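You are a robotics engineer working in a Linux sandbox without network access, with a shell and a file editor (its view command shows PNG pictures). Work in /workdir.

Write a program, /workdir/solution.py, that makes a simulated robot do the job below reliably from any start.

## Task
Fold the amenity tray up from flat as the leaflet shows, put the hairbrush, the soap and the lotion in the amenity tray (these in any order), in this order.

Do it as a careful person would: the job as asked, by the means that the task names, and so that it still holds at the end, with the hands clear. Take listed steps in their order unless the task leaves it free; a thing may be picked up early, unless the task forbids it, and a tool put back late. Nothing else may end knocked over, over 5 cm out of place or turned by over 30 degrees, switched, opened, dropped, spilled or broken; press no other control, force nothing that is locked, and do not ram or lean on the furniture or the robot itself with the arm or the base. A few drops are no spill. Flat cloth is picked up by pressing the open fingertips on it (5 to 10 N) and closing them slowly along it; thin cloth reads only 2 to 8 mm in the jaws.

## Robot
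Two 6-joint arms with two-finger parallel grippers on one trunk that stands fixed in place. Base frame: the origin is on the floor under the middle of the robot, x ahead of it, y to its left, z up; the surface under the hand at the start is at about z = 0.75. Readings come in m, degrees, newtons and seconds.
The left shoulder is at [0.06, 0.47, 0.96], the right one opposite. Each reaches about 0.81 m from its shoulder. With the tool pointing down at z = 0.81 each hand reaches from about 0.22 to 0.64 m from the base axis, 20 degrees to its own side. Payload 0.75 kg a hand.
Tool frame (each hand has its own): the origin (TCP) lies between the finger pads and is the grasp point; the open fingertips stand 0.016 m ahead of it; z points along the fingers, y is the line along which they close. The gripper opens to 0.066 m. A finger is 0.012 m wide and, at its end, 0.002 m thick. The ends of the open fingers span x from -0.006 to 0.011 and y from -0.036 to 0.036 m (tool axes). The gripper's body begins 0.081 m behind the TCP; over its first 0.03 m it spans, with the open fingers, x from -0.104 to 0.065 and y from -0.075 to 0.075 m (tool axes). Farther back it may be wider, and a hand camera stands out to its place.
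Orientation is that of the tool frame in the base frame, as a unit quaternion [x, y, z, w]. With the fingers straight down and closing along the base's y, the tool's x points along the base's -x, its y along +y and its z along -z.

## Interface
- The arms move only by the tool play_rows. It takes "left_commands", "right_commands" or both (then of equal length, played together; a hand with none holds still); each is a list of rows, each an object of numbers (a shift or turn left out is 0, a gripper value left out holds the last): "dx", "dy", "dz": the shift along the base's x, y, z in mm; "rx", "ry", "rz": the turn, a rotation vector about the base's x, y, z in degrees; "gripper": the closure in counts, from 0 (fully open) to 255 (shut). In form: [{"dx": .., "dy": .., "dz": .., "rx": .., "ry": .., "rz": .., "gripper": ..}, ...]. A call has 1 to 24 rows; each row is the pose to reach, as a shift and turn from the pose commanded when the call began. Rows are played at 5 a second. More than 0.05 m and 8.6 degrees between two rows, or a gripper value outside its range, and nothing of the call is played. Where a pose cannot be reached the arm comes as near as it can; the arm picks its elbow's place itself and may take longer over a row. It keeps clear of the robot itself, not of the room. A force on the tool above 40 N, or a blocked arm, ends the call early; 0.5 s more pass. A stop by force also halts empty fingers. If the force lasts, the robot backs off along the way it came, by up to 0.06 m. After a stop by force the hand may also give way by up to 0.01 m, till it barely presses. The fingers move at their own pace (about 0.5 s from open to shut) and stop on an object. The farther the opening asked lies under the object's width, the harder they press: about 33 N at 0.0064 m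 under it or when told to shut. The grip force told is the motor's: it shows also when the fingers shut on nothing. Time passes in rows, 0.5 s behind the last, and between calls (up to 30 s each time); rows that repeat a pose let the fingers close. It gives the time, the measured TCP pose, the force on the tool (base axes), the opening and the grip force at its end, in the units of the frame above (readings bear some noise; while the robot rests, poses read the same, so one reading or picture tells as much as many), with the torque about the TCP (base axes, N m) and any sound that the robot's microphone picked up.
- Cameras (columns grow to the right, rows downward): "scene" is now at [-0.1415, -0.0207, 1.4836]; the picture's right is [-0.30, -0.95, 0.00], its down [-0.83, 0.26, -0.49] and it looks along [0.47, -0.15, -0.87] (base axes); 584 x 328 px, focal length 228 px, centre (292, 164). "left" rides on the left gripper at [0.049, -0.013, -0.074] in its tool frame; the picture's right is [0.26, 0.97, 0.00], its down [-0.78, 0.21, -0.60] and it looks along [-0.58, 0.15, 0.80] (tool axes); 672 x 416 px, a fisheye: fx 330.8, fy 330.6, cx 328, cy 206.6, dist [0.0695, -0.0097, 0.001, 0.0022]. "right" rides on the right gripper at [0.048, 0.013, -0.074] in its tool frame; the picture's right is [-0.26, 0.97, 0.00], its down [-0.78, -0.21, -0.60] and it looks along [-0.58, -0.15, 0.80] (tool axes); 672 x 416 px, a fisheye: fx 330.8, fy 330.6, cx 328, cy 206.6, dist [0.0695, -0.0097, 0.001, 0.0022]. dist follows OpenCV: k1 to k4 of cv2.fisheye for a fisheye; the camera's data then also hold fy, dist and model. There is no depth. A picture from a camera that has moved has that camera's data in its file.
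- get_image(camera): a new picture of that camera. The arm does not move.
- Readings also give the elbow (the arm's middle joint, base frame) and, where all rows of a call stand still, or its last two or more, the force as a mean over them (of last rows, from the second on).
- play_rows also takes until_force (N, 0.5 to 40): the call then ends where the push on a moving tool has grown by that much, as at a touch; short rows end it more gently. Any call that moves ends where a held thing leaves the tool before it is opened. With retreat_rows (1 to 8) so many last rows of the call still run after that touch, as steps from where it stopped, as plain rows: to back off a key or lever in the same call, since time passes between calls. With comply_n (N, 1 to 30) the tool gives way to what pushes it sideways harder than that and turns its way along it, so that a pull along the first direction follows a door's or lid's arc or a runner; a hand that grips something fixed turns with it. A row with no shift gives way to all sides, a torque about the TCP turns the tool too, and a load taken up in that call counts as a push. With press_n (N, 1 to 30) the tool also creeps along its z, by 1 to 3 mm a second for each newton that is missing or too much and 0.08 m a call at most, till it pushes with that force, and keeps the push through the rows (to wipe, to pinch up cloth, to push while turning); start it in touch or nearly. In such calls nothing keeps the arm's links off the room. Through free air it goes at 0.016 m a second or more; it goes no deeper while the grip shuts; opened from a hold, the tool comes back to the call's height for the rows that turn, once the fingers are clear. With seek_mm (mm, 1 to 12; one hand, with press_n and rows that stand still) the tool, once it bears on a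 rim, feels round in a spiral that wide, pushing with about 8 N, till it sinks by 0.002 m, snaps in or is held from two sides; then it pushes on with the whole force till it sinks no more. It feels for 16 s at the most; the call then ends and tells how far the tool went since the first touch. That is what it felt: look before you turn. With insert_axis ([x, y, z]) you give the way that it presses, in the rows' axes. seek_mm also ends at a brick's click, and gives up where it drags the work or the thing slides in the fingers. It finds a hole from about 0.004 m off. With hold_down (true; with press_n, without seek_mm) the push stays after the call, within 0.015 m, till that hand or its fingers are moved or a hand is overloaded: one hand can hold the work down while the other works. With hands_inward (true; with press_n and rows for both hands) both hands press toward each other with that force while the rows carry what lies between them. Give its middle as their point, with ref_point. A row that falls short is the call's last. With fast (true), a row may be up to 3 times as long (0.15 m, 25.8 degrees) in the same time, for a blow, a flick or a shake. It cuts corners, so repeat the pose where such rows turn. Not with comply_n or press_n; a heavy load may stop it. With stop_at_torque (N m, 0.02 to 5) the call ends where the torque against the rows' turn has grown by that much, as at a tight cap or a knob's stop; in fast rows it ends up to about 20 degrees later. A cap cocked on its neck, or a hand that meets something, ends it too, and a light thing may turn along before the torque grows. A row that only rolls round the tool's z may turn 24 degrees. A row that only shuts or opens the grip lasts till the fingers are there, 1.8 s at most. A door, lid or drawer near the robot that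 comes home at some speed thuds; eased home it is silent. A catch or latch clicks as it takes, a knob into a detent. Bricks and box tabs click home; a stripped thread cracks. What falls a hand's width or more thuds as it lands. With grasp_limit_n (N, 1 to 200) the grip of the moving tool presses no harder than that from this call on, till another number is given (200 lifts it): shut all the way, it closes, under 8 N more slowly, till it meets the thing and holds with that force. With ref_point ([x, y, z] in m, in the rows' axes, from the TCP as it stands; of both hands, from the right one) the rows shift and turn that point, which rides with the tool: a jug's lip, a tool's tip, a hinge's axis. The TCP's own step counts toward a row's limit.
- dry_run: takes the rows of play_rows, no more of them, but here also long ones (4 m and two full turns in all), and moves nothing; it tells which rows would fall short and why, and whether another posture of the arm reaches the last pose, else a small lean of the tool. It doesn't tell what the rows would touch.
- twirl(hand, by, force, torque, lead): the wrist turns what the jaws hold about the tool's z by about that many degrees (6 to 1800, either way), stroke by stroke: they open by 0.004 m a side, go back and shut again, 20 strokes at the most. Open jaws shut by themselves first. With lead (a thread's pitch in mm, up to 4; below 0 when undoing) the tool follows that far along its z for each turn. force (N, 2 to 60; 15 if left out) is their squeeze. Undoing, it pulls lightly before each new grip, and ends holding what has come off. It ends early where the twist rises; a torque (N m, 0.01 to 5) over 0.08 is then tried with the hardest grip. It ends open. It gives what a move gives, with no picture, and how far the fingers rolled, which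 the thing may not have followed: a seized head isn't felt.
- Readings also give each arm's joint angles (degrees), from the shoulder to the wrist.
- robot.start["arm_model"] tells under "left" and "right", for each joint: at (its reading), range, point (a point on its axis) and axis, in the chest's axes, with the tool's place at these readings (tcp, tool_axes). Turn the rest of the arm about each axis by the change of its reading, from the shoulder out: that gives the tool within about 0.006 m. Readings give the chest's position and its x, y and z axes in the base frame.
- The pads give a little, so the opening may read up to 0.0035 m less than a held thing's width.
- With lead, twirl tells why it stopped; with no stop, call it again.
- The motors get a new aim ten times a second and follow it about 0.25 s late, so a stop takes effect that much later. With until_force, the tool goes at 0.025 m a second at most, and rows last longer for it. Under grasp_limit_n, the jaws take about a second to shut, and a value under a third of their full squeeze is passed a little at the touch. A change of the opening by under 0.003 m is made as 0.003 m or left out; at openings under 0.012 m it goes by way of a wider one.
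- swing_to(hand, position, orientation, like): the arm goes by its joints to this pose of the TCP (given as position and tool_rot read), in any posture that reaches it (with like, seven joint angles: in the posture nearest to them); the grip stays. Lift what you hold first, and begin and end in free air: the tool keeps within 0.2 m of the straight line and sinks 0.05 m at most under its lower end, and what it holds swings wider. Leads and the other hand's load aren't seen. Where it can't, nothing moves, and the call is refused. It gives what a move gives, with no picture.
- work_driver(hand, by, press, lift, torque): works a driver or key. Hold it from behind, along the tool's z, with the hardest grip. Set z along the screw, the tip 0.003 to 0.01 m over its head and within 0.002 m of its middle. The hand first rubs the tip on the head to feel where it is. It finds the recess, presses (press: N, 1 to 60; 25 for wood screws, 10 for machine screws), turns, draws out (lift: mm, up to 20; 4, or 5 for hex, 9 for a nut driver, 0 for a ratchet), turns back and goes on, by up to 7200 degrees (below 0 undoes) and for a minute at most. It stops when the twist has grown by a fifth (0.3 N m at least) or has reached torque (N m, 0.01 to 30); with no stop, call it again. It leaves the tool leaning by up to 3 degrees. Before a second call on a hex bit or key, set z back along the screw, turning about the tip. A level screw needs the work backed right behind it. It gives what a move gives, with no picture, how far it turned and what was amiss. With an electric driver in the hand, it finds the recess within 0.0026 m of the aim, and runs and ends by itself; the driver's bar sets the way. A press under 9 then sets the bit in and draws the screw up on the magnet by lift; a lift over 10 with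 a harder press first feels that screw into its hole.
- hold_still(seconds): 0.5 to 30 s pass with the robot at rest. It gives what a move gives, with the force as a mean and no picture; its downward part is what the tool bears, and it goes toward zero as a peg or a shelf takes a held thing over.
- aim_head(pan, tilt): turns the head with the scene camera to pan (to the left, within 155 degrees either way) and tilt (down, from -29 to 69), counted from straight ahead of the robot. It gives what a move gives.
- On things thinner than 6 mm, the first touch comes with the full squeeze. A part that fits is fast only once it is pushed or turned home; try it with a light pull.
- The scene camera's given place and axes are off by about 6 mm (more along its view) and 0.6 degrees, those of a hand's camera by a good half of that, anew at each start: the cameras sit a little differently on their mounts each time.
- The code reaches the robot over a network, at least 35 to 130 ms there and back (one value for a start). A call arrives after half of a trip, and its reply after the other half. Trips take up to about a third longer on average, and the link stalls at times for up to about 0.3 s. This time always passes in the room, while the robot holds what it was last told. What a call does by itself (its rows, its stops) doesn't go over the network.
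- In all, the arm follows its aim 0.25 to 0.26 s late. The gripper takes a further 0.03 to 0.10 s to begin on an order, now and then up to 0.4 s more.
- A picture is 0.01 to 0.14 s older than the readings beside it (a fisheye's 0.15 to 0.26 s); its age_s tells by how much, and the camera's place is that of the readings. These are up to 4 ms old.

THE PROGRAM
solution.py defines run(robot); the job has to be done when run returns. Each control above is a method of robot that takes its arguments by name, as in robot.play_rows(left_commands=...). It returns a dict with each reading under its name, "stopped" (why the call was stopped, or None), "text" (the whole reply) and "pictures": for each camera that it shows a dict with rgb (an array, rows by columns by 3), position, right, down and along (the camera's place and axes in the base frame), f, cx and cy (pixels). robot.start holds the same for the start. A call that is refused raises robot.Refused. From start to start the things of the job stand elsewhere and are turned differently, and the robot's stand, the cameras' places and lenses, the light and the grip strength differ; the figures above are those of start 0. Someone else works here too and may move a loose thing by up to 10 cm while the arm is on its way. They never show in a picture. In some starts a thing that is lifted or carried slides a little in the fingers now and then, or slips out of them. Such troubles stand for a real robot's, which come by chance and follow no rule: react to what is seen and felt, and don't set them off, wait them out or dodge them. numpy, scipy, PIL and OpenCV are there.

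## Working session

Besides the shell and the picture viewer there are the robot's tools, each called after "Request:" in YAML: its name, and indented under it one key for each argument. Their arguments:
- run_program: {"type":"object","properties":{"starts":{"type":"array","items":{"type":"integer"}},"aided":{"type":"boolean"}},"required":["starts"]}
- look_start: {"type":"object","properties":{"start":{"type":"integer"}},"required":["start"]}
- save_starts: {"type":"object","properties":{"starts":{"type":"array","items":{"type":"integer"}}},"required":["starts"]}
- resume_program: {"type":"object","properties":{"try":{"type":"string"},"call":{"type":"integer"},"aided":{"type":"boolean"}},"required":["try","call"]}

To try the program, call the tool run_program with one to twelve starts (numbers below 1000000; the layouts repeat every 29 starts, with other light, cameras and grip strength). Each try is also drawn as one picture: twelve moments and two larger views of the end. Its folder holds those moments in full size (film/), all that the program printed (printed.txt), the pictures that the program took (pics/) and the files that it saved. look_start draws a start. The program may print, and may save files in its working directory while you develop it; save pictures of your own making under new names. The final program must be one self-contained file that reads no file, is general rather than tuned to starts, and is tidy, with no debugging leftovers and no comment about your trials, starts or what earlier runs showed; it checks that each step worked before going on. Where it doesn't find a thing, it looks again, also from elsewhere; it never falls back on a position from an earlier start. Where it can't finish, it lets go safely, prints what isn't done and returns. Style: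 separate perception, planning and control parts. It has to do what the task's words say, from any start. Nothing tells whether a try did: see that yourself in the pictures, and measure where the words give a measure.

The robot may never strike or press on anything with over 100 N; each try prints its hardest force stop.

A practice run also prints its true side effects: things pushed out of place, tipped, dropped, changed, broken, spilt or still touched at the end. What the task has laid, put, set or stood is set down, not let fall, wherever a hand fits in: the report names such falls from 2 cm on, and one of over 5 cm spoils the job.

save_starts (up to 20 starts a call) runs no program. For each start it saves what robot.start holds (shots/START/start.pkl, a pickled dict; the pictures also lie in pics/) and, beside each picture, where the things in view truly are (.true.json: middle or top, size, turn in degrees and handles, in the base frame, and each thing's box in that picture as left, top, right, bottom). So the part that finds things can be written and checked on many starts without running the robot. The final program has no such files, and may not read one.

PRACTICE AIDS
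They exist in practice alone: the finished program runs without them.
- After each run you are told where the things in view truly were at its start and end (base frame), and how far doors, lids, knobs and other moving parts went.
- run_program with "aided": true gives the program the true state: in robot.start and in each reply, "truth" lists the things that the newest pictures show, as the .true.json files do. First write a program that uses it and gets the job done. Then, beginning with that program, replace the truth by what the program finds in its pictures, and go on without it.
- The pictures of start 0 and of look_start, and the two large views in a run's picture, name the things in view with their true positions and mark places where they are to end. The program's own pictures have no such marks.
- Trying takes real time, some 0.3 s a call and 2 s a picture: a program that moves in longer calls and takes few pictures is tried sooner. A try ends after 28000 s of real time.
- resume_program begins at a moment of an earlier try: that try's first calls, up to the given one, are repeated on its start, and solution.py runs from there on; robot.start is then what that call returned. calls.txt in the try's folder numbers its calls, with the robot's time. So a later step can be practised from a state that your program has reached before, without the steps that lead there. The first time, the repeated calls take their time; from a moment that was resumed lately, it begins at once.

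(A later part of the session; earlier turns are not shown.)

```bash
cd /workdir; ls; ls dev; wc -l dev/*.py | tail -60
```

```text
dev
last.sh
pics
pics.sh
runs
shots
solution.py
start0
tmp
aid.py
base0.py
build.py
cal0.py
dry.py
p1_geometry.py
p2_tray.py
p3_perception.py
p5_control.py
prim.py
x1.py
x10.py
x11.py
x12.py
x13.py
x14.py
x15.py
x16.py
x17.py
x18.py
x19.py
x2.py
x20.py
x21.py
x22.py
x23.py
x24.py
x25.py
x26.py
x27.py
x28.py
x29.py
x3.py
x30.py
x31.py
x32.py
x33.py
x34.py
x4.py
x5.py
x6.py
x7.py
x8.py
x9.py
  101 dev/aid.py
    9 dev/base0.py
    7 dev/build.py
   57 dev/cal0.py
   27 dev/dry.py
  232 dev/p1_geometry.py
  104 dev/p2_tray.py
  222 dev/p3_perception.py
  148 dev/p5_control.py
  228 dev/prim.py
   10 dev/x1.py
    7 dev/x10.py
   14 dev/x11.py
   15 dev/x12.py
   12 dev/x13.py
    8 dev/x14.py
    7 dev/x15.py
   21 dev/x16.py
   16 dev/x17.py
    7 dev/x18.py
   10 dev/x19.py
   21 dev/x2.py
    7 dev/x20.py
    5 dev/x21.py
   22 dev/x22.py
   10 dev/x23.py
   11 dev/x24.py
    9 dev/x25.py
    9 dev/x26.py
   16 dev/x27.py
   22 dev/x28.py
   18 dev/x29.py
   14 dev/x3.py
   11 dev/x30.py
   10 dev/x31.py
   23 dev/x32.py
   22 dev/x33.py
   16 dev/x34.py
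   15 dev/x4.py
   18 dev/x5.py
   26 dev/x6.py
   27 dev/x7.py
   25 dev/x8.py
   10 dev/x9.py
 1629 total
```

```bash
cd /workdir; cat dev/p1_geometry.py dev/p2_tray.py
```

```text
"""Folds the roll-end amenity tray and packs the hairbrush, the soap and the lotion into it.

Lengths are in millimetres and angles in degrees, except at the robot's interface.
"""
import itertools
import re
from dataclasses import dataclass, field, replace

import cv2
import numpy as np
from scipy.ndimage import map_coordinates
from scipy.optimize import least_squares
from scipy.spatial.transform import Rotation

# ======================================================================================
# Geometry
# ======================================================================================

X, Y, Z = np.eye(3)


def vec(*values):
    return np.array(values, float)


def unit(v):
    v = np.asarray(v, float)
    return v / (np.linalg.norm(v, axis=-1, keepdims=True) + 1e-12)


def sind(angle):
    return np.sin(np.radians(angle))


def cosd(angle):
    return np.cos(np.radians(angle))


def bearing(x, y):
    return np.degrees(np.arctan2(y, x))


def wrap(angle, period=360.0):
    return (angle + period / 2) % period - period / 2


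def turn(rotation_vector):
    """The matrix of a rotation vector."""
    return cv2.Rodrigues(np.radians(np.asarray(rotation_vector, float)))[0]


def turn_of(matrix):
    """The rotation vector of a matrix."""
    return Rotation.from_matrix(matrix).as_rotvec(degrees=True)


def axes_from(z, x):
    """Axes with the given z, and with x as near to the given one as it can be."""
    z = unit(z)
    x = unit(x - z * np.dot(x, z))
    return np.column_stack([x, np.cross(z, x), z])


class Pose:
    """A rigid placement: axes R and origin p."""

    def __init__(self, R=None, p=(0, 0, 0)):
        self.R = np.eye(3) if R is None else R
        self.p = np.array(p, float)

    @staticmethod
    def level(x, y, z, yaw):
        return Pose(turn(Z * yaw), (x, y, z))

    @staticmethod
    def about(point, rotation_vector):
        R = turn(rotation_vector)
        return Pose(R, point - R @ point)

    def __matmul__(self, other):
        return Pose(self.R @ other.R, self.R @ other.p + self.p)

    def __call__(self, points):
        return np.asarray(points, float) @ self.R.T + self.p

    def inverse(self):
        return Pose(self.R.T, -self.R.T @ self.p)

    def shifted(self, by):
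        return Pose(self.R, self.p + by)

    def nudged(self, step):
        """Shifted by step[:3] and turned about its own origin by step[3:6]."""
        return Pose(turn(step[3:6]) @ self.R, self.p + step[:3])

    def step_to(self, other):
        return np.r_[other.p - self.p, turn_of(other.R @ self.R.T)]

    @property
    def yaw(self):
        return bearing(self.R[0, 0], self.R[1, 0])


# ======================================================================================
# Models of the robot
# ======================================================================================

JOINTS = [0, 1, 3, 4, 5, 6]
TIP_AHEAD = 16.0
FULL_OPENING = 66.0
TOOL_IN_LINK = np.array([[0, 0, 1], [0, 1, 0], [-1, 0, 0]], float)


@dataclass
class Chain:
    """An arm's kinematics. Poses are those of the tool's axes at the fingertips."""
    sense: float
    shoulder: Pose
    lengths: np.ndarray
    zero: np.ndarray
    limits: np.ndarray

    @staticmethod
    def from_model(model, chest):
        points = (np.array(model["point"]) + chest) * 1000
        tcp = (np.array(model["tcp"]) + chest) * 1000
        upper, fore, hand = points[3] - points[1], points[5] - points[3], tcp - points[5]
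        lean = bearing(upper[2], np.dot(upper, np.cross(model["axis"][1], Z))) - model["at"][1]
        lengths = np.linalg.norm([upper, fore, hand], axis=1) + [0, 0, TIP_AHEAD]
        return Chain(np.sign(model["axis"][0][2]), Pose(p=points[1]), lengths,
                     vec(0, lean, -90 - lean, 0, 0, 0), np.array(model["range"])[JOINTS])

    def links(self, joints):
        """The fingertips' pose, and each joint's axis and a point on it."""
        q = joints + self.zero
        s = self.sense
        waist = self.shoulder.R @ turn(Z * s * q[0])
        elbow = self.shoulder.p + waist @ vec(sind(q[1]), 0, cosd(q[1])) * self.lengths[0]
        forearm = waist @ turn(Y * (q[1] + q[2])) @ turn(X * s * q[3])
        wrist = elbow + forearm[:, 0] * self.lengths[1]
        hand = forearm @ turn(Y * q[4]) @ turn(X * s * q[5])
        axes = [s * waist[:, 2], waist[:, 1], waist[:, 1], s * forearm[:, 0], forearm[:, 1], s * hand[:, 0]]
        points = [self.shoulder.p, self.shoulder.p, elbow, wrist, wrist, wrist]
        return Pose(hand @ TOOL_IN_LINK, wrist + hand[:, 0] * self.lengths[2]), np.array(axes), np.array(points)

    def pose(self, joints):
        return self.links(joints)[0]

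    def solve(self, pose):
        """The joint angles for a pose, elbow up; an arm that falls short comes out straight."""
        local = self.shoulder.inverse() @ pose
        wrist = local.p - local.R[:, 2] * self.lengths[2]
        a, b = self.lengths[:2]
        span = np.clip(np.linalg.norm(wrist), 100, a + b - 1e-6)
        heading = bearing(wrist[0], wrist[1])
        rise = bearing(np.hypot(wrist[0], wrist[1]), wrist[2])
        lean = 90 - rise - np.degrees(np.arccos((a * a + span * span - b * b) / (2 * a * span)))
        pitch = np.degrees(np.arccos((b * b + span * span - a * a) / (2 * b * span))) - rise
        M = (turn(Z * heading) @ turn(Y * pitch)).T @ local.R @ TOOL_IN_LINK.T
        bend = np.degrees(np.arccos(np.clip(M[0, 0], -1, 1)))
        s = self.sense
        return vec(s * heading, lean, pitch - lean, s * bearing(-M[2, 0], M[1, 0]), bend,
                   s * bearing(M[0, 2], M[0, 1])) - self.zero

    def spare_reach(self, pose):
        wrist = pose.p - pose.R[:, 2] * self.lengths[2]
        return self.lengths[:2].sum() - np.linalg.norm(wrist - self.shoulder.p)

    def reaches(self, pose, margin=0.0):
        joints = self.solve(pose)
        room = np.minimum(joints - self.limits[:, 0], self.limits[:, 1] - joints)
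        return self.spare_reach(pose) > 2 + margin and room.min() > 2.5 + margin / 2 and joints[4] > 6 + margin / 2

    def way(self, start, goal):
        """Poses on the straight line to the goal, turned as the joints would turn the tool."""
        first, last = self.solve(start), self.solve(goal)
        count = int(max(np.abs(last - first).max() / 5.5, np.linalg.norm(goal.p - start.p) / 28)) + 1
        poses = []
        for share in np.arange(1, count + 1) / count:
            by_joints = self.pose(first + share * (last - first))
            straight = Pose(by_joints.R, start.p + share * (goal.p - start.p))
            poses.append(straight)
            outward = unit(straight.p - straight.R[:, 2] * self.lengths[2] - self.shoulder.p)
            straight.p -= outward * max(0.0, min(15.0, self.spare_reach(by_joints)) - self.spare_reach(straight))
        return poses[:-1] + [goal]

    def loads(self, joints):
        """The joints' torques from gravity (N m), and their torques per newton at the fingertips."""
        tip, axes, points = self.links(joints)
        shoulder, elbow, wrist = points[1:4]
        masses = [(1, 0.80, (shoulder + 2 * elbow) / 3), (2, 0.32, 0.65 * elbow + 0.35 * wrist),
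                  (3, 0.41, 0.15 * elbow + 0.85 * wrist), (4, 0.12, wrist + 45 * tip.R[:, 2]),
                  (5, 0.65, tip((-8, 0, -126)))]
        gravity = np.zeros(6)
        for link, mass, centre in masses:
            lever = (centre - points) / 1000
            torque = 9.81 * mass * (lever[:, 0] * axes[:, 1] - lever[:, 1] * axes[:, 0])
            gravity[:link + 1] += torque[:link + 1]
        return gravity, np.cross(axes, tip.p - points) / 1000

    def corrected(self, errors):
        """The chain with errors of its joints' zeros (6), its mounting (5) and its two long links."""
        return replace(self, zero=self.zero + errors[:6],
                       shoulder=self.shoulder.nudged(np.r_[errors[6:11], 0]),
                       lengths=self.lengths + np.r_[errors[11:13], 0])


SAG_PER_NM = vec(0, 0.158, 0.160, 0.75, 0.5, 0)
GIVE_PER_NM = vec(0.17, 0.165, 0.165, 0.72, 0.72, 0.72)
FRICTION = vec(0.19, 0.16, 0.37, 0.16, 0.09, 0.29)
FRICTION_PER_NM = vec(0, 0.076, 0.02, 0, 0, 0)

# A finger in the fingertips' frame; its y counts from half the opening.
TIP_FROM, TIP_TO, TIP_THICKNESS = -1.7, 8.1, 2.0
FINGER_EDGES = [((8.1, 2.05, 0), (16.4, 19.55, -40.5), 0.08, 0.9),
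                ((8.1, 0.05, 0), (-1.7, 0.05, 0), 0.25, 0.75),
                ((-1.7, 0.05, 0), (-21.6, 5.6, -55.5), 0.05, 0.95)]
FINGER_SECTIONS = [(0, -1.7, 8.1, 0, 2), (-40, -16, 16.4, 4, 19.5), (-52, -21, 19.5, 4, 22),
                   (-62, -24, 30, 2, 22), (-74, -27, 31, 2, 22)]


def box_corners(xs, ys, zs):
    return np.array(list(itertools.product(xs, ys, zs)), float)


def finger_pieces(opening):
    """The corners of the convex pieces that make up both fingers."""
    rings = [box_corners((x0, x1), (y0 + opening / 2, y1 + opening / 2), (z,))
             for z, x0, x1, y0, y1 in FINGER_SECTIONS]
    return [np.vstack(pair) * (1, side, 1) for side in (1, -1) for pair in zip(rings, rings[1:])]


# ======================================================================================
# Model of the tray
# ======================================================================================
# Its frame lies on the table under the middle of its floor, with x along its length.

CARD = 3.0
WALL_HINGE, WALL_EDGE = 59.0, 107.2
EAR_HINGE, EAR_EDGE = 95.0, 150.3
OUTER_HINGE, TOP_HINGE, INNER_HINGE, INNER_EDGE = 98.3, 146.3, 153.2, 199.8
SIDES = (1, -1)


@dataclass
class Panel:
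    parent: object
    hinge: np.ndarray
    outward: np.ndarray
    outline: np.ndarray


def blank_panels():
    """The panels of the flat blank, each after the one that it hangs on."""
    def mirrored(half):
        return np.array(half + [(x, -y) for x, y in half[::-1]])

    def hinge(x, y):
        return vec(x, y, CARD / 2)

    wall = np.array([(-EAR_HINGE, WALL_HINGE), (-EAR_HINGE, WALL_EDGE),
                     (EAR_HINGE, WALL_EDGE), (EAR_HINGE, WALL_HINGE)])
    ear = np.array([(EAR_HINGE, 63), (EAR_HINGE, 105.2), (125.1, 103.3),
                    (EAR_EDGE, 89.3), (EAR_EDGE, 67), (144, 63)])
    outer = mirrored([(OUTER_HINGE, 60.3), (142, 60.3), (TOP_HINGE, 56.7)])
    top = mirrored([(TOP_HINGE, 56.7), (INNER_HINGE, 56.3)])
    inner = mirrored([(INNER_HINGE, 56.3), (INNER_EDGE, 53.4)])
    panels = {"floor": Panel(None, None, None, mirrored([(-OUTER_HINGE, WALL_HINGE), (OUTER_HINGE, WALL_HINGE)]))}
    for side in SIDES:
        panels["wall", side] = Panel("floor", hinge(0, side * WALL_HINGE), side * Y, wall * (1, side))
        for end in SIDES:
            panels["ear", end, side] = Panel(("wall", side), hinge(end * EAR_HINGE, 0), end * X, ear * (end, side))
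    for end in SIDES:
        panels["outer", end] = Panel("floor", hinge(end * OUTER_HINGE, 0), end * X, outer * (end, 1))
        panels["top", end] = Panel(("outer", end), hinge(end * TOP_HINGE, 0), end * X, top * (end, 1))
        panels["inner", end] = Panel(("top", end), hinge(end * INNER_HINGE, 0), end * X, inner * (end, 1))
    return panels


PANELS = blank_panels()
CREASES = list(PANELS)[1:]


def rim_samples():
    """Points along the panels' cut edges: panel, place, the edge's outward normal, the face's normal."""
    samples = []
    for index, panel in enumerate(PANELS.values()):
        middle = panel.outline.mean(axis=0)
        for a, b in zip(panel.outline, np.roll(panel.outline, -1, axis=0)):
            length, along = np.linalg.norm(b - a), unit(b - a)
            normal = vec(-along[1], along[0])
            normal *= np.sign(normal @ (a - middle))
            for x, y in a + np.arange(4, length - 3.5, 3.0)[:, None] * along:
                if not (abs(x) > INNER_EDGE - 1 and 17 < abs(y) < 46):
                    samples += [(index, x, y, 0, *normal, 0, -1), (index, x, y, CARD, *normal, 0, 1)]
    table = np.array(samples)
    return table[:, 0].astype(int), table[:, 1:4], table[:, 4:7], table[:, 7:8] * Z


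RIM_PANEL, RIM_PLACE, RIM_OUTWARD, RIM_FACE = rim_samples()


@dataclass
class Tray:
    """Where the tray lies and how far each crease is folded."""
    pose: Pose
    folds: dict = field(default_factory=lambda: dict.fromkeys(CREASES, 0.0))

    def panel_poses(self):
        poses = {"floor": self.pose}
        for name in CREASES:
            panel = PANELS[name]
            axis = vec(panel.outward[1], -panel.outward[0], 0)
            poses[name] = poses[panel.parent] @ Pose.about(panel.hinge, axis * self.folds[name])
        return poses

    def prisms(self):
        """The corners of each panel in the base frame: those of its lower face, then of its upper one."""
        return {name: pose([(x, y, z) for z in (0, CARD) for x, y in PANELS[name].outline])
                for name, pose in self.panel_poses().items()}

    def rims(self, which=slice(None)):
        """Places, edge normals and face normals of the rim samples in the base frame."""
        poses = self.panel_poses().values()
        R = np.array([pose.R for pose in poses])[RIM_PANEL[which]]
        p = np.array([pose.p for pose in poses])[RIM_PANEL[which]]
        place, outward, face = (np.einsum("nij,nj->ni", R, v[which]) for v in (RIM_PLACE, RIM_OUTWARD, RIM_FACE))
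        return place + p, outward, face

    def with_folds(self, changes):
        return Tray(self.pose, {**self.folds, **changes})

    def slid(self, dx, dy, dyaw):
        return Tray(self.pose.nudged(vec(dx, dy, 0, 0, 0, dyaw)), self.folds)
```

```bash
cd /workdir; cat dev/p3_perception.py dev/p5_control.py
```

```text
# ======================================================================================
# Perception
# ======================================================================================

def reported_camera(picture):
    axes = np.column_stack([picture["right"], picture["down"], picture["along"]])
    return Pose(Rotation.from_matrix(axes).as_matrix(), np.array(picture["position"]) * 1000)


def sample(image, pixels, outside=np.nan):
    return map_coordinates(image, [pixels[..., 1], pixels[..., 0]], order=1, cval=outside, output=float)


class View:
    """A picture with its lens, its camera's pose and the parts of it that the robot hides."""

    def __init__(self, picture, camera):
        self.rgb = np.asarray(picture["rgb"])
        self.camera = camera
        self.focal = vec(picture["f"], picture.get("fy", picture["f"]))
        self.centre = vec(picture["cx"], picture["cy"])
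        self.fisheye = np.array(picture["dist"]) if picture.get("model") == "fisheye" else None
        self.hidden = np.zeros(self.rgb.shape[:2], np.uint8)
        self.smooth = cv2.GaussianBlur(self.rgb.astype(np.float32), (0, 0), 0.7)
        red, green, blue = np.moveaxis(self.smooth + 6, 2, 0)
        self.teal = np.log((green + blue) / (2 * red))

    def radius_of(self, angle):
        if self.fisheye is None:
            return np.tan(np.minimum(angle, 1.45))
        return angle * np.polyval([*self.fisheye[::-1], 1], np.minimum(angle, 1.6) ** 2)

    def project(self, points, camera=None):
        camera = camera or self.camera
        local = (points - camera.p) @ camera.R
        off_axis = np.hypot(local[..., 0], local[..., 1]) + 1e-9
        scale = self.radius_of(np.arctan2(off_axis, local[..., 2])) / off_axis
        return local[..., :2] * scale[..., None] * self.focal + self.centre

    def paint(self, mask, solids, camera=None):
        """Draws convex solids, each given by its corners, into a mask."""
        for corners in solids:
            halfway = (corners[:, None] + corners[None]).reshape(-1, 3) / 2
            pixels = np.clip(self.project(halfway, camera), -3000, 3000)
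            cv2.fillConvexPoly(mask, cv2.convexHull(np.round(pixels * 8).astype(np.int32)), 1, shift=3)
        return mask

    def hide(self, solids, margin):
        mask = self.paint(np.zeros_like(self.hidden), solids)
        self.hidden |= cv2.dilate(mask, np.ones((2 * margin + 1,) * 2, np.uint8))


def image_normals(view, camera, points, along, outward):
    """Pixels of edge points and the edges' normals there, which point to the outward side."""
    pixels = view.project(points, camera)
    normals = unit(view.project(points + 0.1 * along, camera) - pixels)[:, ::-1] * (1, -1)
    side = np.sum((view.project(points + 0.1 * outward, camera) - pixels) * normals, axis=1)
    return pixels, normals * np.where(side < 0, -1, 1)[:, None]


def find_steps(channel, pixels, normals, reach, plausible):
    """Looks along each normal for a rise in a channel; gives where it is, and whether there is one.

    plausible(inner, outer) tells which pairs of pixels have the right colours for the edge's two sides.
    """
    span = 12
    offsets = np.arange(-reach - 3, reach + 3.1, 0.5)
    lines = pixels[:, None] + normals[:, None] * offsets[:, None]
    values = sample(channel, lines)
    rise = np.nan_to_num(values[:, 8:-4] - values[:, 4:-8]) * plausible(lines[:, :-span], lines[:, span:])
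    rise *= 1 - 0.5 * np.abs(offsets[6:-6]) / reach
    best = rise.argmax(axis=1)
    profile = np.take_along_axis(values, best[:, None] + np.arange(span + 1), axis=1)
    low, high = profile[:, :2].mean(axis=1), profile[:, -2:].mean(axis=1)
    share = (profile - low[:, None]) / np.maximum(high - low, 1)[:, None]
    offset = offsets[best + span] - 0.5 * (share.sum(axis=1) - 0.5)
    found = (rise.max(axis=1) > 3) & np.isfinite(offset)
    return pixels + normals * np.nan_to_num(offset)[:, None], found


@dataclass
class Edges:
    """Model points matched with edges in a picture."""
    which: np.ndarray
    pixels: np.ndarray
    normals: np.ndarray
    expected: int

    def misfit(self, pixels):
        return np.sum((pixels - self.pixels) * self.normals, axis=1)


def match_outline(view, tray, reach, camera=None):
    """Matches the tray's silhouette with the borders of the teal card in a picture."""
    camera = camera or view.camera
    place, outward, face = tray.rims()
    to_camera = camera.p - place
    contour = np.sum(outward * to_camera, axis=1) * np.sum(face * to_camera, axis=1) < 0
    pixels, normals = image_normals(view, camera, place, np.cross(face, outward), outward + face)
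    covered = view.paint(view.hidden.copy(), tray.prisms().values(), camera)
    for distance in (3, 5, 8):
        contour &= sample(covered, pixels + distance * normals, 1) < 0.5
    which = np.flatnonzero(contour & (sample(view.hidden, pixels - 3 * normals, 1) < 0.5))
    red = view.smooth[..., 0]

    def plausible(inner, outer):
        card, beyond = sample(view.teal, inner), sample(view.teal, outer)
        return ((card > 0.3) & (card - beyond > 0.35) & (beyond < 0.3)
                & (sample(red, outer) > 1.8 * sample(red, inner)) & (sample(view.hidden, outer, 1) < 0.5))

    matched, found = find_steps(red, pixels[which], normals[which], reach, plausible)
    return Edges(which[found], matched[found], normals[which][found], len(which))


def robust_fit(misfit, start, spread, scale):
    """Minimises a robust misfit with a prior round zero; gives the result and the data's information."""
    x = np.array(start, float)
    for _ in range(3):
        residual = misfit(x)
        J = np.column_stack([(misfit(x + step) - residual) / 0.01 for step in 0.01 * np.eye(len(x))])
        step = np.zeros_like(x)
        for _ in range(8):
            weight = 1 / (scale ** 2 + (residual + J @ step) ** 2)
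            information = J.T @ (J * weight[:, None])
            step = -np.linalg.solve(information + np.diag(spread ** -2.0), J.T @ (residual * weight) + x / spread ** 2)
        x += step
    return x, information


def locate_camera(view, tray):
    """The camera's pose that fits a flat blank's outline, and its covariance; None if too little fits."""
    spread = vec(20, 20, 20, 4, 4, 4)
    x = np.zeros(6)
    for reach in (36, 24, 14, 8, 4, 3):
        edges = match_outline(view, tray, reach, view.camera.nudged(x))
        if len(edges.which) < 40:
            return None
        points = tray.rims(edges.which)[0]

        def misfit(step):
            return edges.misfit(view.project(points, view.camera.nudged(step)))

        x, information = robust_fit(misfit, x, spread, max(0.6, reach / 6))
    if np.sum(np.abs(misfit(x)) < 0.8) < max(40, 0.55 * edges.expected):
        return None
    return view.camera.nudged(x), np.linalg.inv(information + np.diag(spread ** -2.0))


def finger_samples(opening):
    """Points on the fingers' outlines as their own camera sees them, with directions along and outward."""
    rows = []
    for side, ((a, b, first, last), outward) in itertools.product(SIDES, zip(FINGER_EDGES, (X + Y, Z - Y, -X - Y))):
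        a, b = np.array(a), np.array(b)
        for share in np.linspace(first, last, 10):
            rows.append(np.array([a + share * (b - a) + Y * opening / 2, unit(b - a), outward]) * (1, side, 1))
    return np.moveaxis(np.array(rows), 1, 0)


def locate_mount(views, mount, opening):
    """The camera's pose on the gripper, from the outlines of the open fingers, and its covariance."""
    points, along, outward = finger_samples(opening)
    image = np.mean([view.smooth[..., 1] for view in views], axis=0)
    spread = vec(5, 5, 5, 0.5, 0.5, 0.5)
    x = np.zeros(6)

    def plausible(inner, outer):
        return sample(image, outer) > 1.15 * sample(image, inner)

    for reach in (26, 16, 8, 4, 3):
        pixels, normals = image_normals(views[0], mount.nudged(x), points, along, outward)
        matched, found = find_steps(image, pixels, normals, reach, plausible)
        edges = Edges(np.flatnonzero(found), matched[found], normals[found], len(points))
        x, information = robust_fit(lambda step: edges.misfit(views[0].project(points[found], mount.nudged(step))),
                                    x, spread, max(0.6, reach / 5))
    return mount.nudged(x), np.linalg.inv(information + np.diag(spread ** -2.0))


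def whitener(covariance):
    return np.linalg.inv(np.linalg.cholesky(covariance))


@dataclass
class Sighting:
    """A hand camera's pose as measured on the flat blank, which was taken to lie at a given pose."""
    hand: str
    joints: np.ndarray
    lie: int
    blank: Pose
    camera: Pose
    covariance: np.ndarray


CHAIN_SPREAD = vec(2, 2, 2, 3, 2, 3, 2, 2, 1, 0.2, 0.2, 0.7, 0.7)
MOUNT_SPREAD = vec(4, 4, 5, 0.5, 0.5, 0.5)
READING_NOISE = vec(0.35, 0.35, 0.35, 0.08, 0.08, 0.08)


def calibrate(chains, mounts, finger_fits, sightings):
    """Fits the arms' errors, the cameras' mounts and the places where the blank lay to all sightings."""
    hands = sorted({s.hand for s in sightings})
    lies = {s.lie: s.blank for s in sightings}
    spread = np.r_[np.tile(np.r_[CHAIN_SPREAD, MOUNT_SPREAD], len(hands)), np.tile(vec(30, 30, 10), len(lies))]
    weights = [whitener(s.covariance + np.diag(READING_NOISE ** 2)) for s in sightings]
    finger_weights = {hand: whitener(finger_fits[hand][1] + np.diag(READING_NOISE ** 2) / 4) for hand in hands}

    def unpack(x):
        arms, slides = x[:19 * len(hands)].reshape(-1, 19), x[19 * len(hands):].reshape(-1, 3)
        return ({hand: chains[hand].corrected(e[:13]) for hand, e in zip(hands, arms)},
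                {hand: mounts[hand].nudged(e[13:]) for hand, e in zip(hands, arms)},
                {lie: pose.nudged(vec(e[0], e[1], 0, 0, 0, e[2])) for (lie, pose), e in zip(lies.items(), slides)})

    def misfit(x):
        chain, mount, blank = unpack(x)
        parts = [weight @ (chain[s.hand].pose(s.joints) @ mount[s.hand]).step_to(
            blank[s.lie] @ s.blank.inverse() @ s.camera) for s, weight in zip(sightings, weights)]
        parts += [finger_weights[hand] @ mount[hand].step_to(finger_fits[hand][0]) for hand in hands]
        return np.concatenate([*parts, x / spread])

    x = least_squares(misfit, np.zeros(len(spread)), x_scale=spread, max_nfev=5).x
    return unpack(least_squares(misfit, x, x_scale=spread, loss="soft_l1", f_scale=2.5, max_nfev=8).x)


# ======================================================================================
# Control
# ======================================================================================

ROW_KEYS = ("dx", "dy", "dz", "rx", "ry", "rz")
MAX_ROWS = 24
TIP_TO_TCP = Pose(p=(0, 0, -TIP_AHEAD))


class Setback(Exception):
    """A step did not go as planned."""


@dataclass
class Waypoint:
    """A pose of the fingertips, with the opening and the force that they are to exert there."""
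    pose: Pose
    opening: float = None
    push: np.ndarray = field(default_factory=lambda: np.zeros(3))


class Arm:
    """One arm's state, and the commands that take it to true poses in spite of sag and friction."""

    def __init__(self, name, start):
        self.name = name
        chest = np.round(start["chest position"], 3)
        self.nominal = self.chain = Chain.from_model(start["arm_model"][name], chest)
        self.read(start)
        self.nominal_mount = self.mount = self.reported.inverse() @ reported_camera(start["pictures"][name])
        self.commanded = self.reported
        self.aim = Waypoint(self.pose, self.opening)
        self.slack = np.zeros(6)

    def read(self, reply):
        R = Rotation.from_quat(reply[self.name + "_tool_rot"]).as_matrix()
        self.reported = Pose(R, np.array(reply[self.name + "_position"]) * 1000 + TIP_AHEAD * R[:, 2])
        self.joints = self.nominal.solve(self.reported)
        self.opening = reply[self.name + "_gripper_width"] * 1000
        self.force = np.array(reply[self.name + "_wrist_force"])

    @property
    def pose(self):
        return self.chain.pose(self.joints)

    def command_for(self, waypoint):
        """The pose to command for the next waypoint, which becomes the arm's aim."""
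        joints = self.chain.solve(waypoint.pose)
        self.slack = np.clip(self.slack + (joints - self.chain.solve(self.aim.pose)) / 0.04, -1, 1)
        self.aim = waypoint
        gravity, per_newton = self.nominal.loads(joints)
        friction = (FRICTION + FRICTION_PER_NM * np.abs(gravity)) * self.slack
        return self.nominal.pose(joints - SAG_PER_NM * gravity + friction + GIVE_PER_NM * (per_newton @ waypoint.push))

    def resume_from_readings(self):
        """Estimates the commanded pose after a call that did not reach its last row."""
        self.aim = Waypoint(self.pose, self.aim.opening)
        self.commanded = self.command_for(self.aim)

    def rows_for(self, waypoints):
        origin = self.commanded @ TIP_TO_TCP
        rows = []
        for waypoint in waypoints:
            self.commanded = self.command_for(waypoint)
            row = dict(zip(ROW_KEYS, map(float, origin.step_to(self.commanded @ TIP_TO_TCP))))
            row["gripper"] = int(round(255 * np.clip(1 - waypoint.opening / FULL_OPENING, 0, 1)))
            rows.append(row)
        return rows

    def steps_along(self, waypoints, stride):
        """Waypoints no farther apart than the stride, from the present aim on."""
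        steps, last = [], self.aim
        for goal in waypoints:
            goal = replace(goal, opening=last.opening if goal.opening is None else goal.opening)
            way = last.pose.step_to(goal.pose)
            length = np.linalg.norm(way[:3]) + 1.3 * np.linalg.norm(goal.push - last.push)
            count = int(np.ceil(max(length / max(stride, 1.0), np.linalg.norm(way[3:]) / min(6.0, stride), 1)))
            for share in np.arange(1, count + 1) / count:
                steps.append(Waypoint(last.pose.nudged(way * share), last.opening + share * (goal.opening - last.opening),
                                      last.push + share * (goal.push - last.push)))
            last = goal
        return steps


class Rig:
    """The robot's arms and cameras."""

    def __init__(self, robot):
        self.robot = robot
        self.left, self.right = self.arms = [Arm(name, robot.start) for name in ("left", "right")]
        self.reply = robot.start

    def take(self, reply):
        self.reply = reply
        for arm in self.arms:
            arm.read(reply)

    def swing(self, arm, pose):
        """Goes to a pose in free air by an absolute command, which makes the commanded pose known."""
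        arm.commanded = arm.command_for(Waypoint(pose, arm.aim.opening))
        tcp = arm.commanded @ TIP_TO_TCP
        self.take(self.robot.swing_to(hand=arm.name, position=(tcp.p / 1000).tolist(),
                                      orientation=Rotation.from_matrix(tcp.R).as_quat().tolist()))

    def travel(self, arm, pose, opening=None):
        """Goes to a pose through free air, turning the wrist the way that its joints allow."""
        path = [Waypoint(step, opening) for step in arm.chain.way(arm.aim.pose, pose)]
        self.move(arm, *path, stride=30.0)

    def move(self, arm, *waypoints, stride=20.0, **options):
        self.move_together({arm: waypoints}, stride, **options)

    def move_together(self, paths, stride=20.0, **options):
        steps = {arm: arm.steps_along([w if isinstance(w, Waypoint) else Waypoint(w) for w in path], stride)
                 for arm, path in paths.items()}
        for arm, path in steps.items():
            if not all(arm.chain.reaches(step.pose) for step in path):
                raise Setback(f"the {arm.name} arm cannot follow the path")
        length = max(map(len, steps.values()))
        steps = {arm: path + path[-1:] * (length - len(path)) for arm, path in steps.items()}
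        done = 0
        while done < length:
            rows = {arm.name + "_commands": arm.rows_for(path[done:done + MAX_ROWS]) for arm, path in steps.items()}
            self.take(self.robot.play_rows(**rows, **options))
            stop = self.reply["stopped"]
            if "out of reach" in self.reply["text"]:
                raise Setback("a pose was out of reach")
            if not stop:
                done += MAX_ROWS
                continue
            for arm in steps:
                arm.commanded = arm.reported
                arm.aim = Waypoint(arm.pose, arm.aim.opening)
            row = re.search(r"row (\d+)", stop)
            if "left the tool" not in stop or not row:
                raise Setback(stop)
            done += int(row.group(1))

    def grip(self, arm, opening):
        self.move(arm, *[replace(arm.aim, opening=opening)] * 2)

    def look(self, arm):
        picture = self.robot.get_image(camera=arm.name)["pictures"][arm.name]
        view = View(picture, arm.pose @ arm.mount)
        view.hide([arm.pose(piece) for piece in finger_pieces(arm.opening)], 3)
        return view
```

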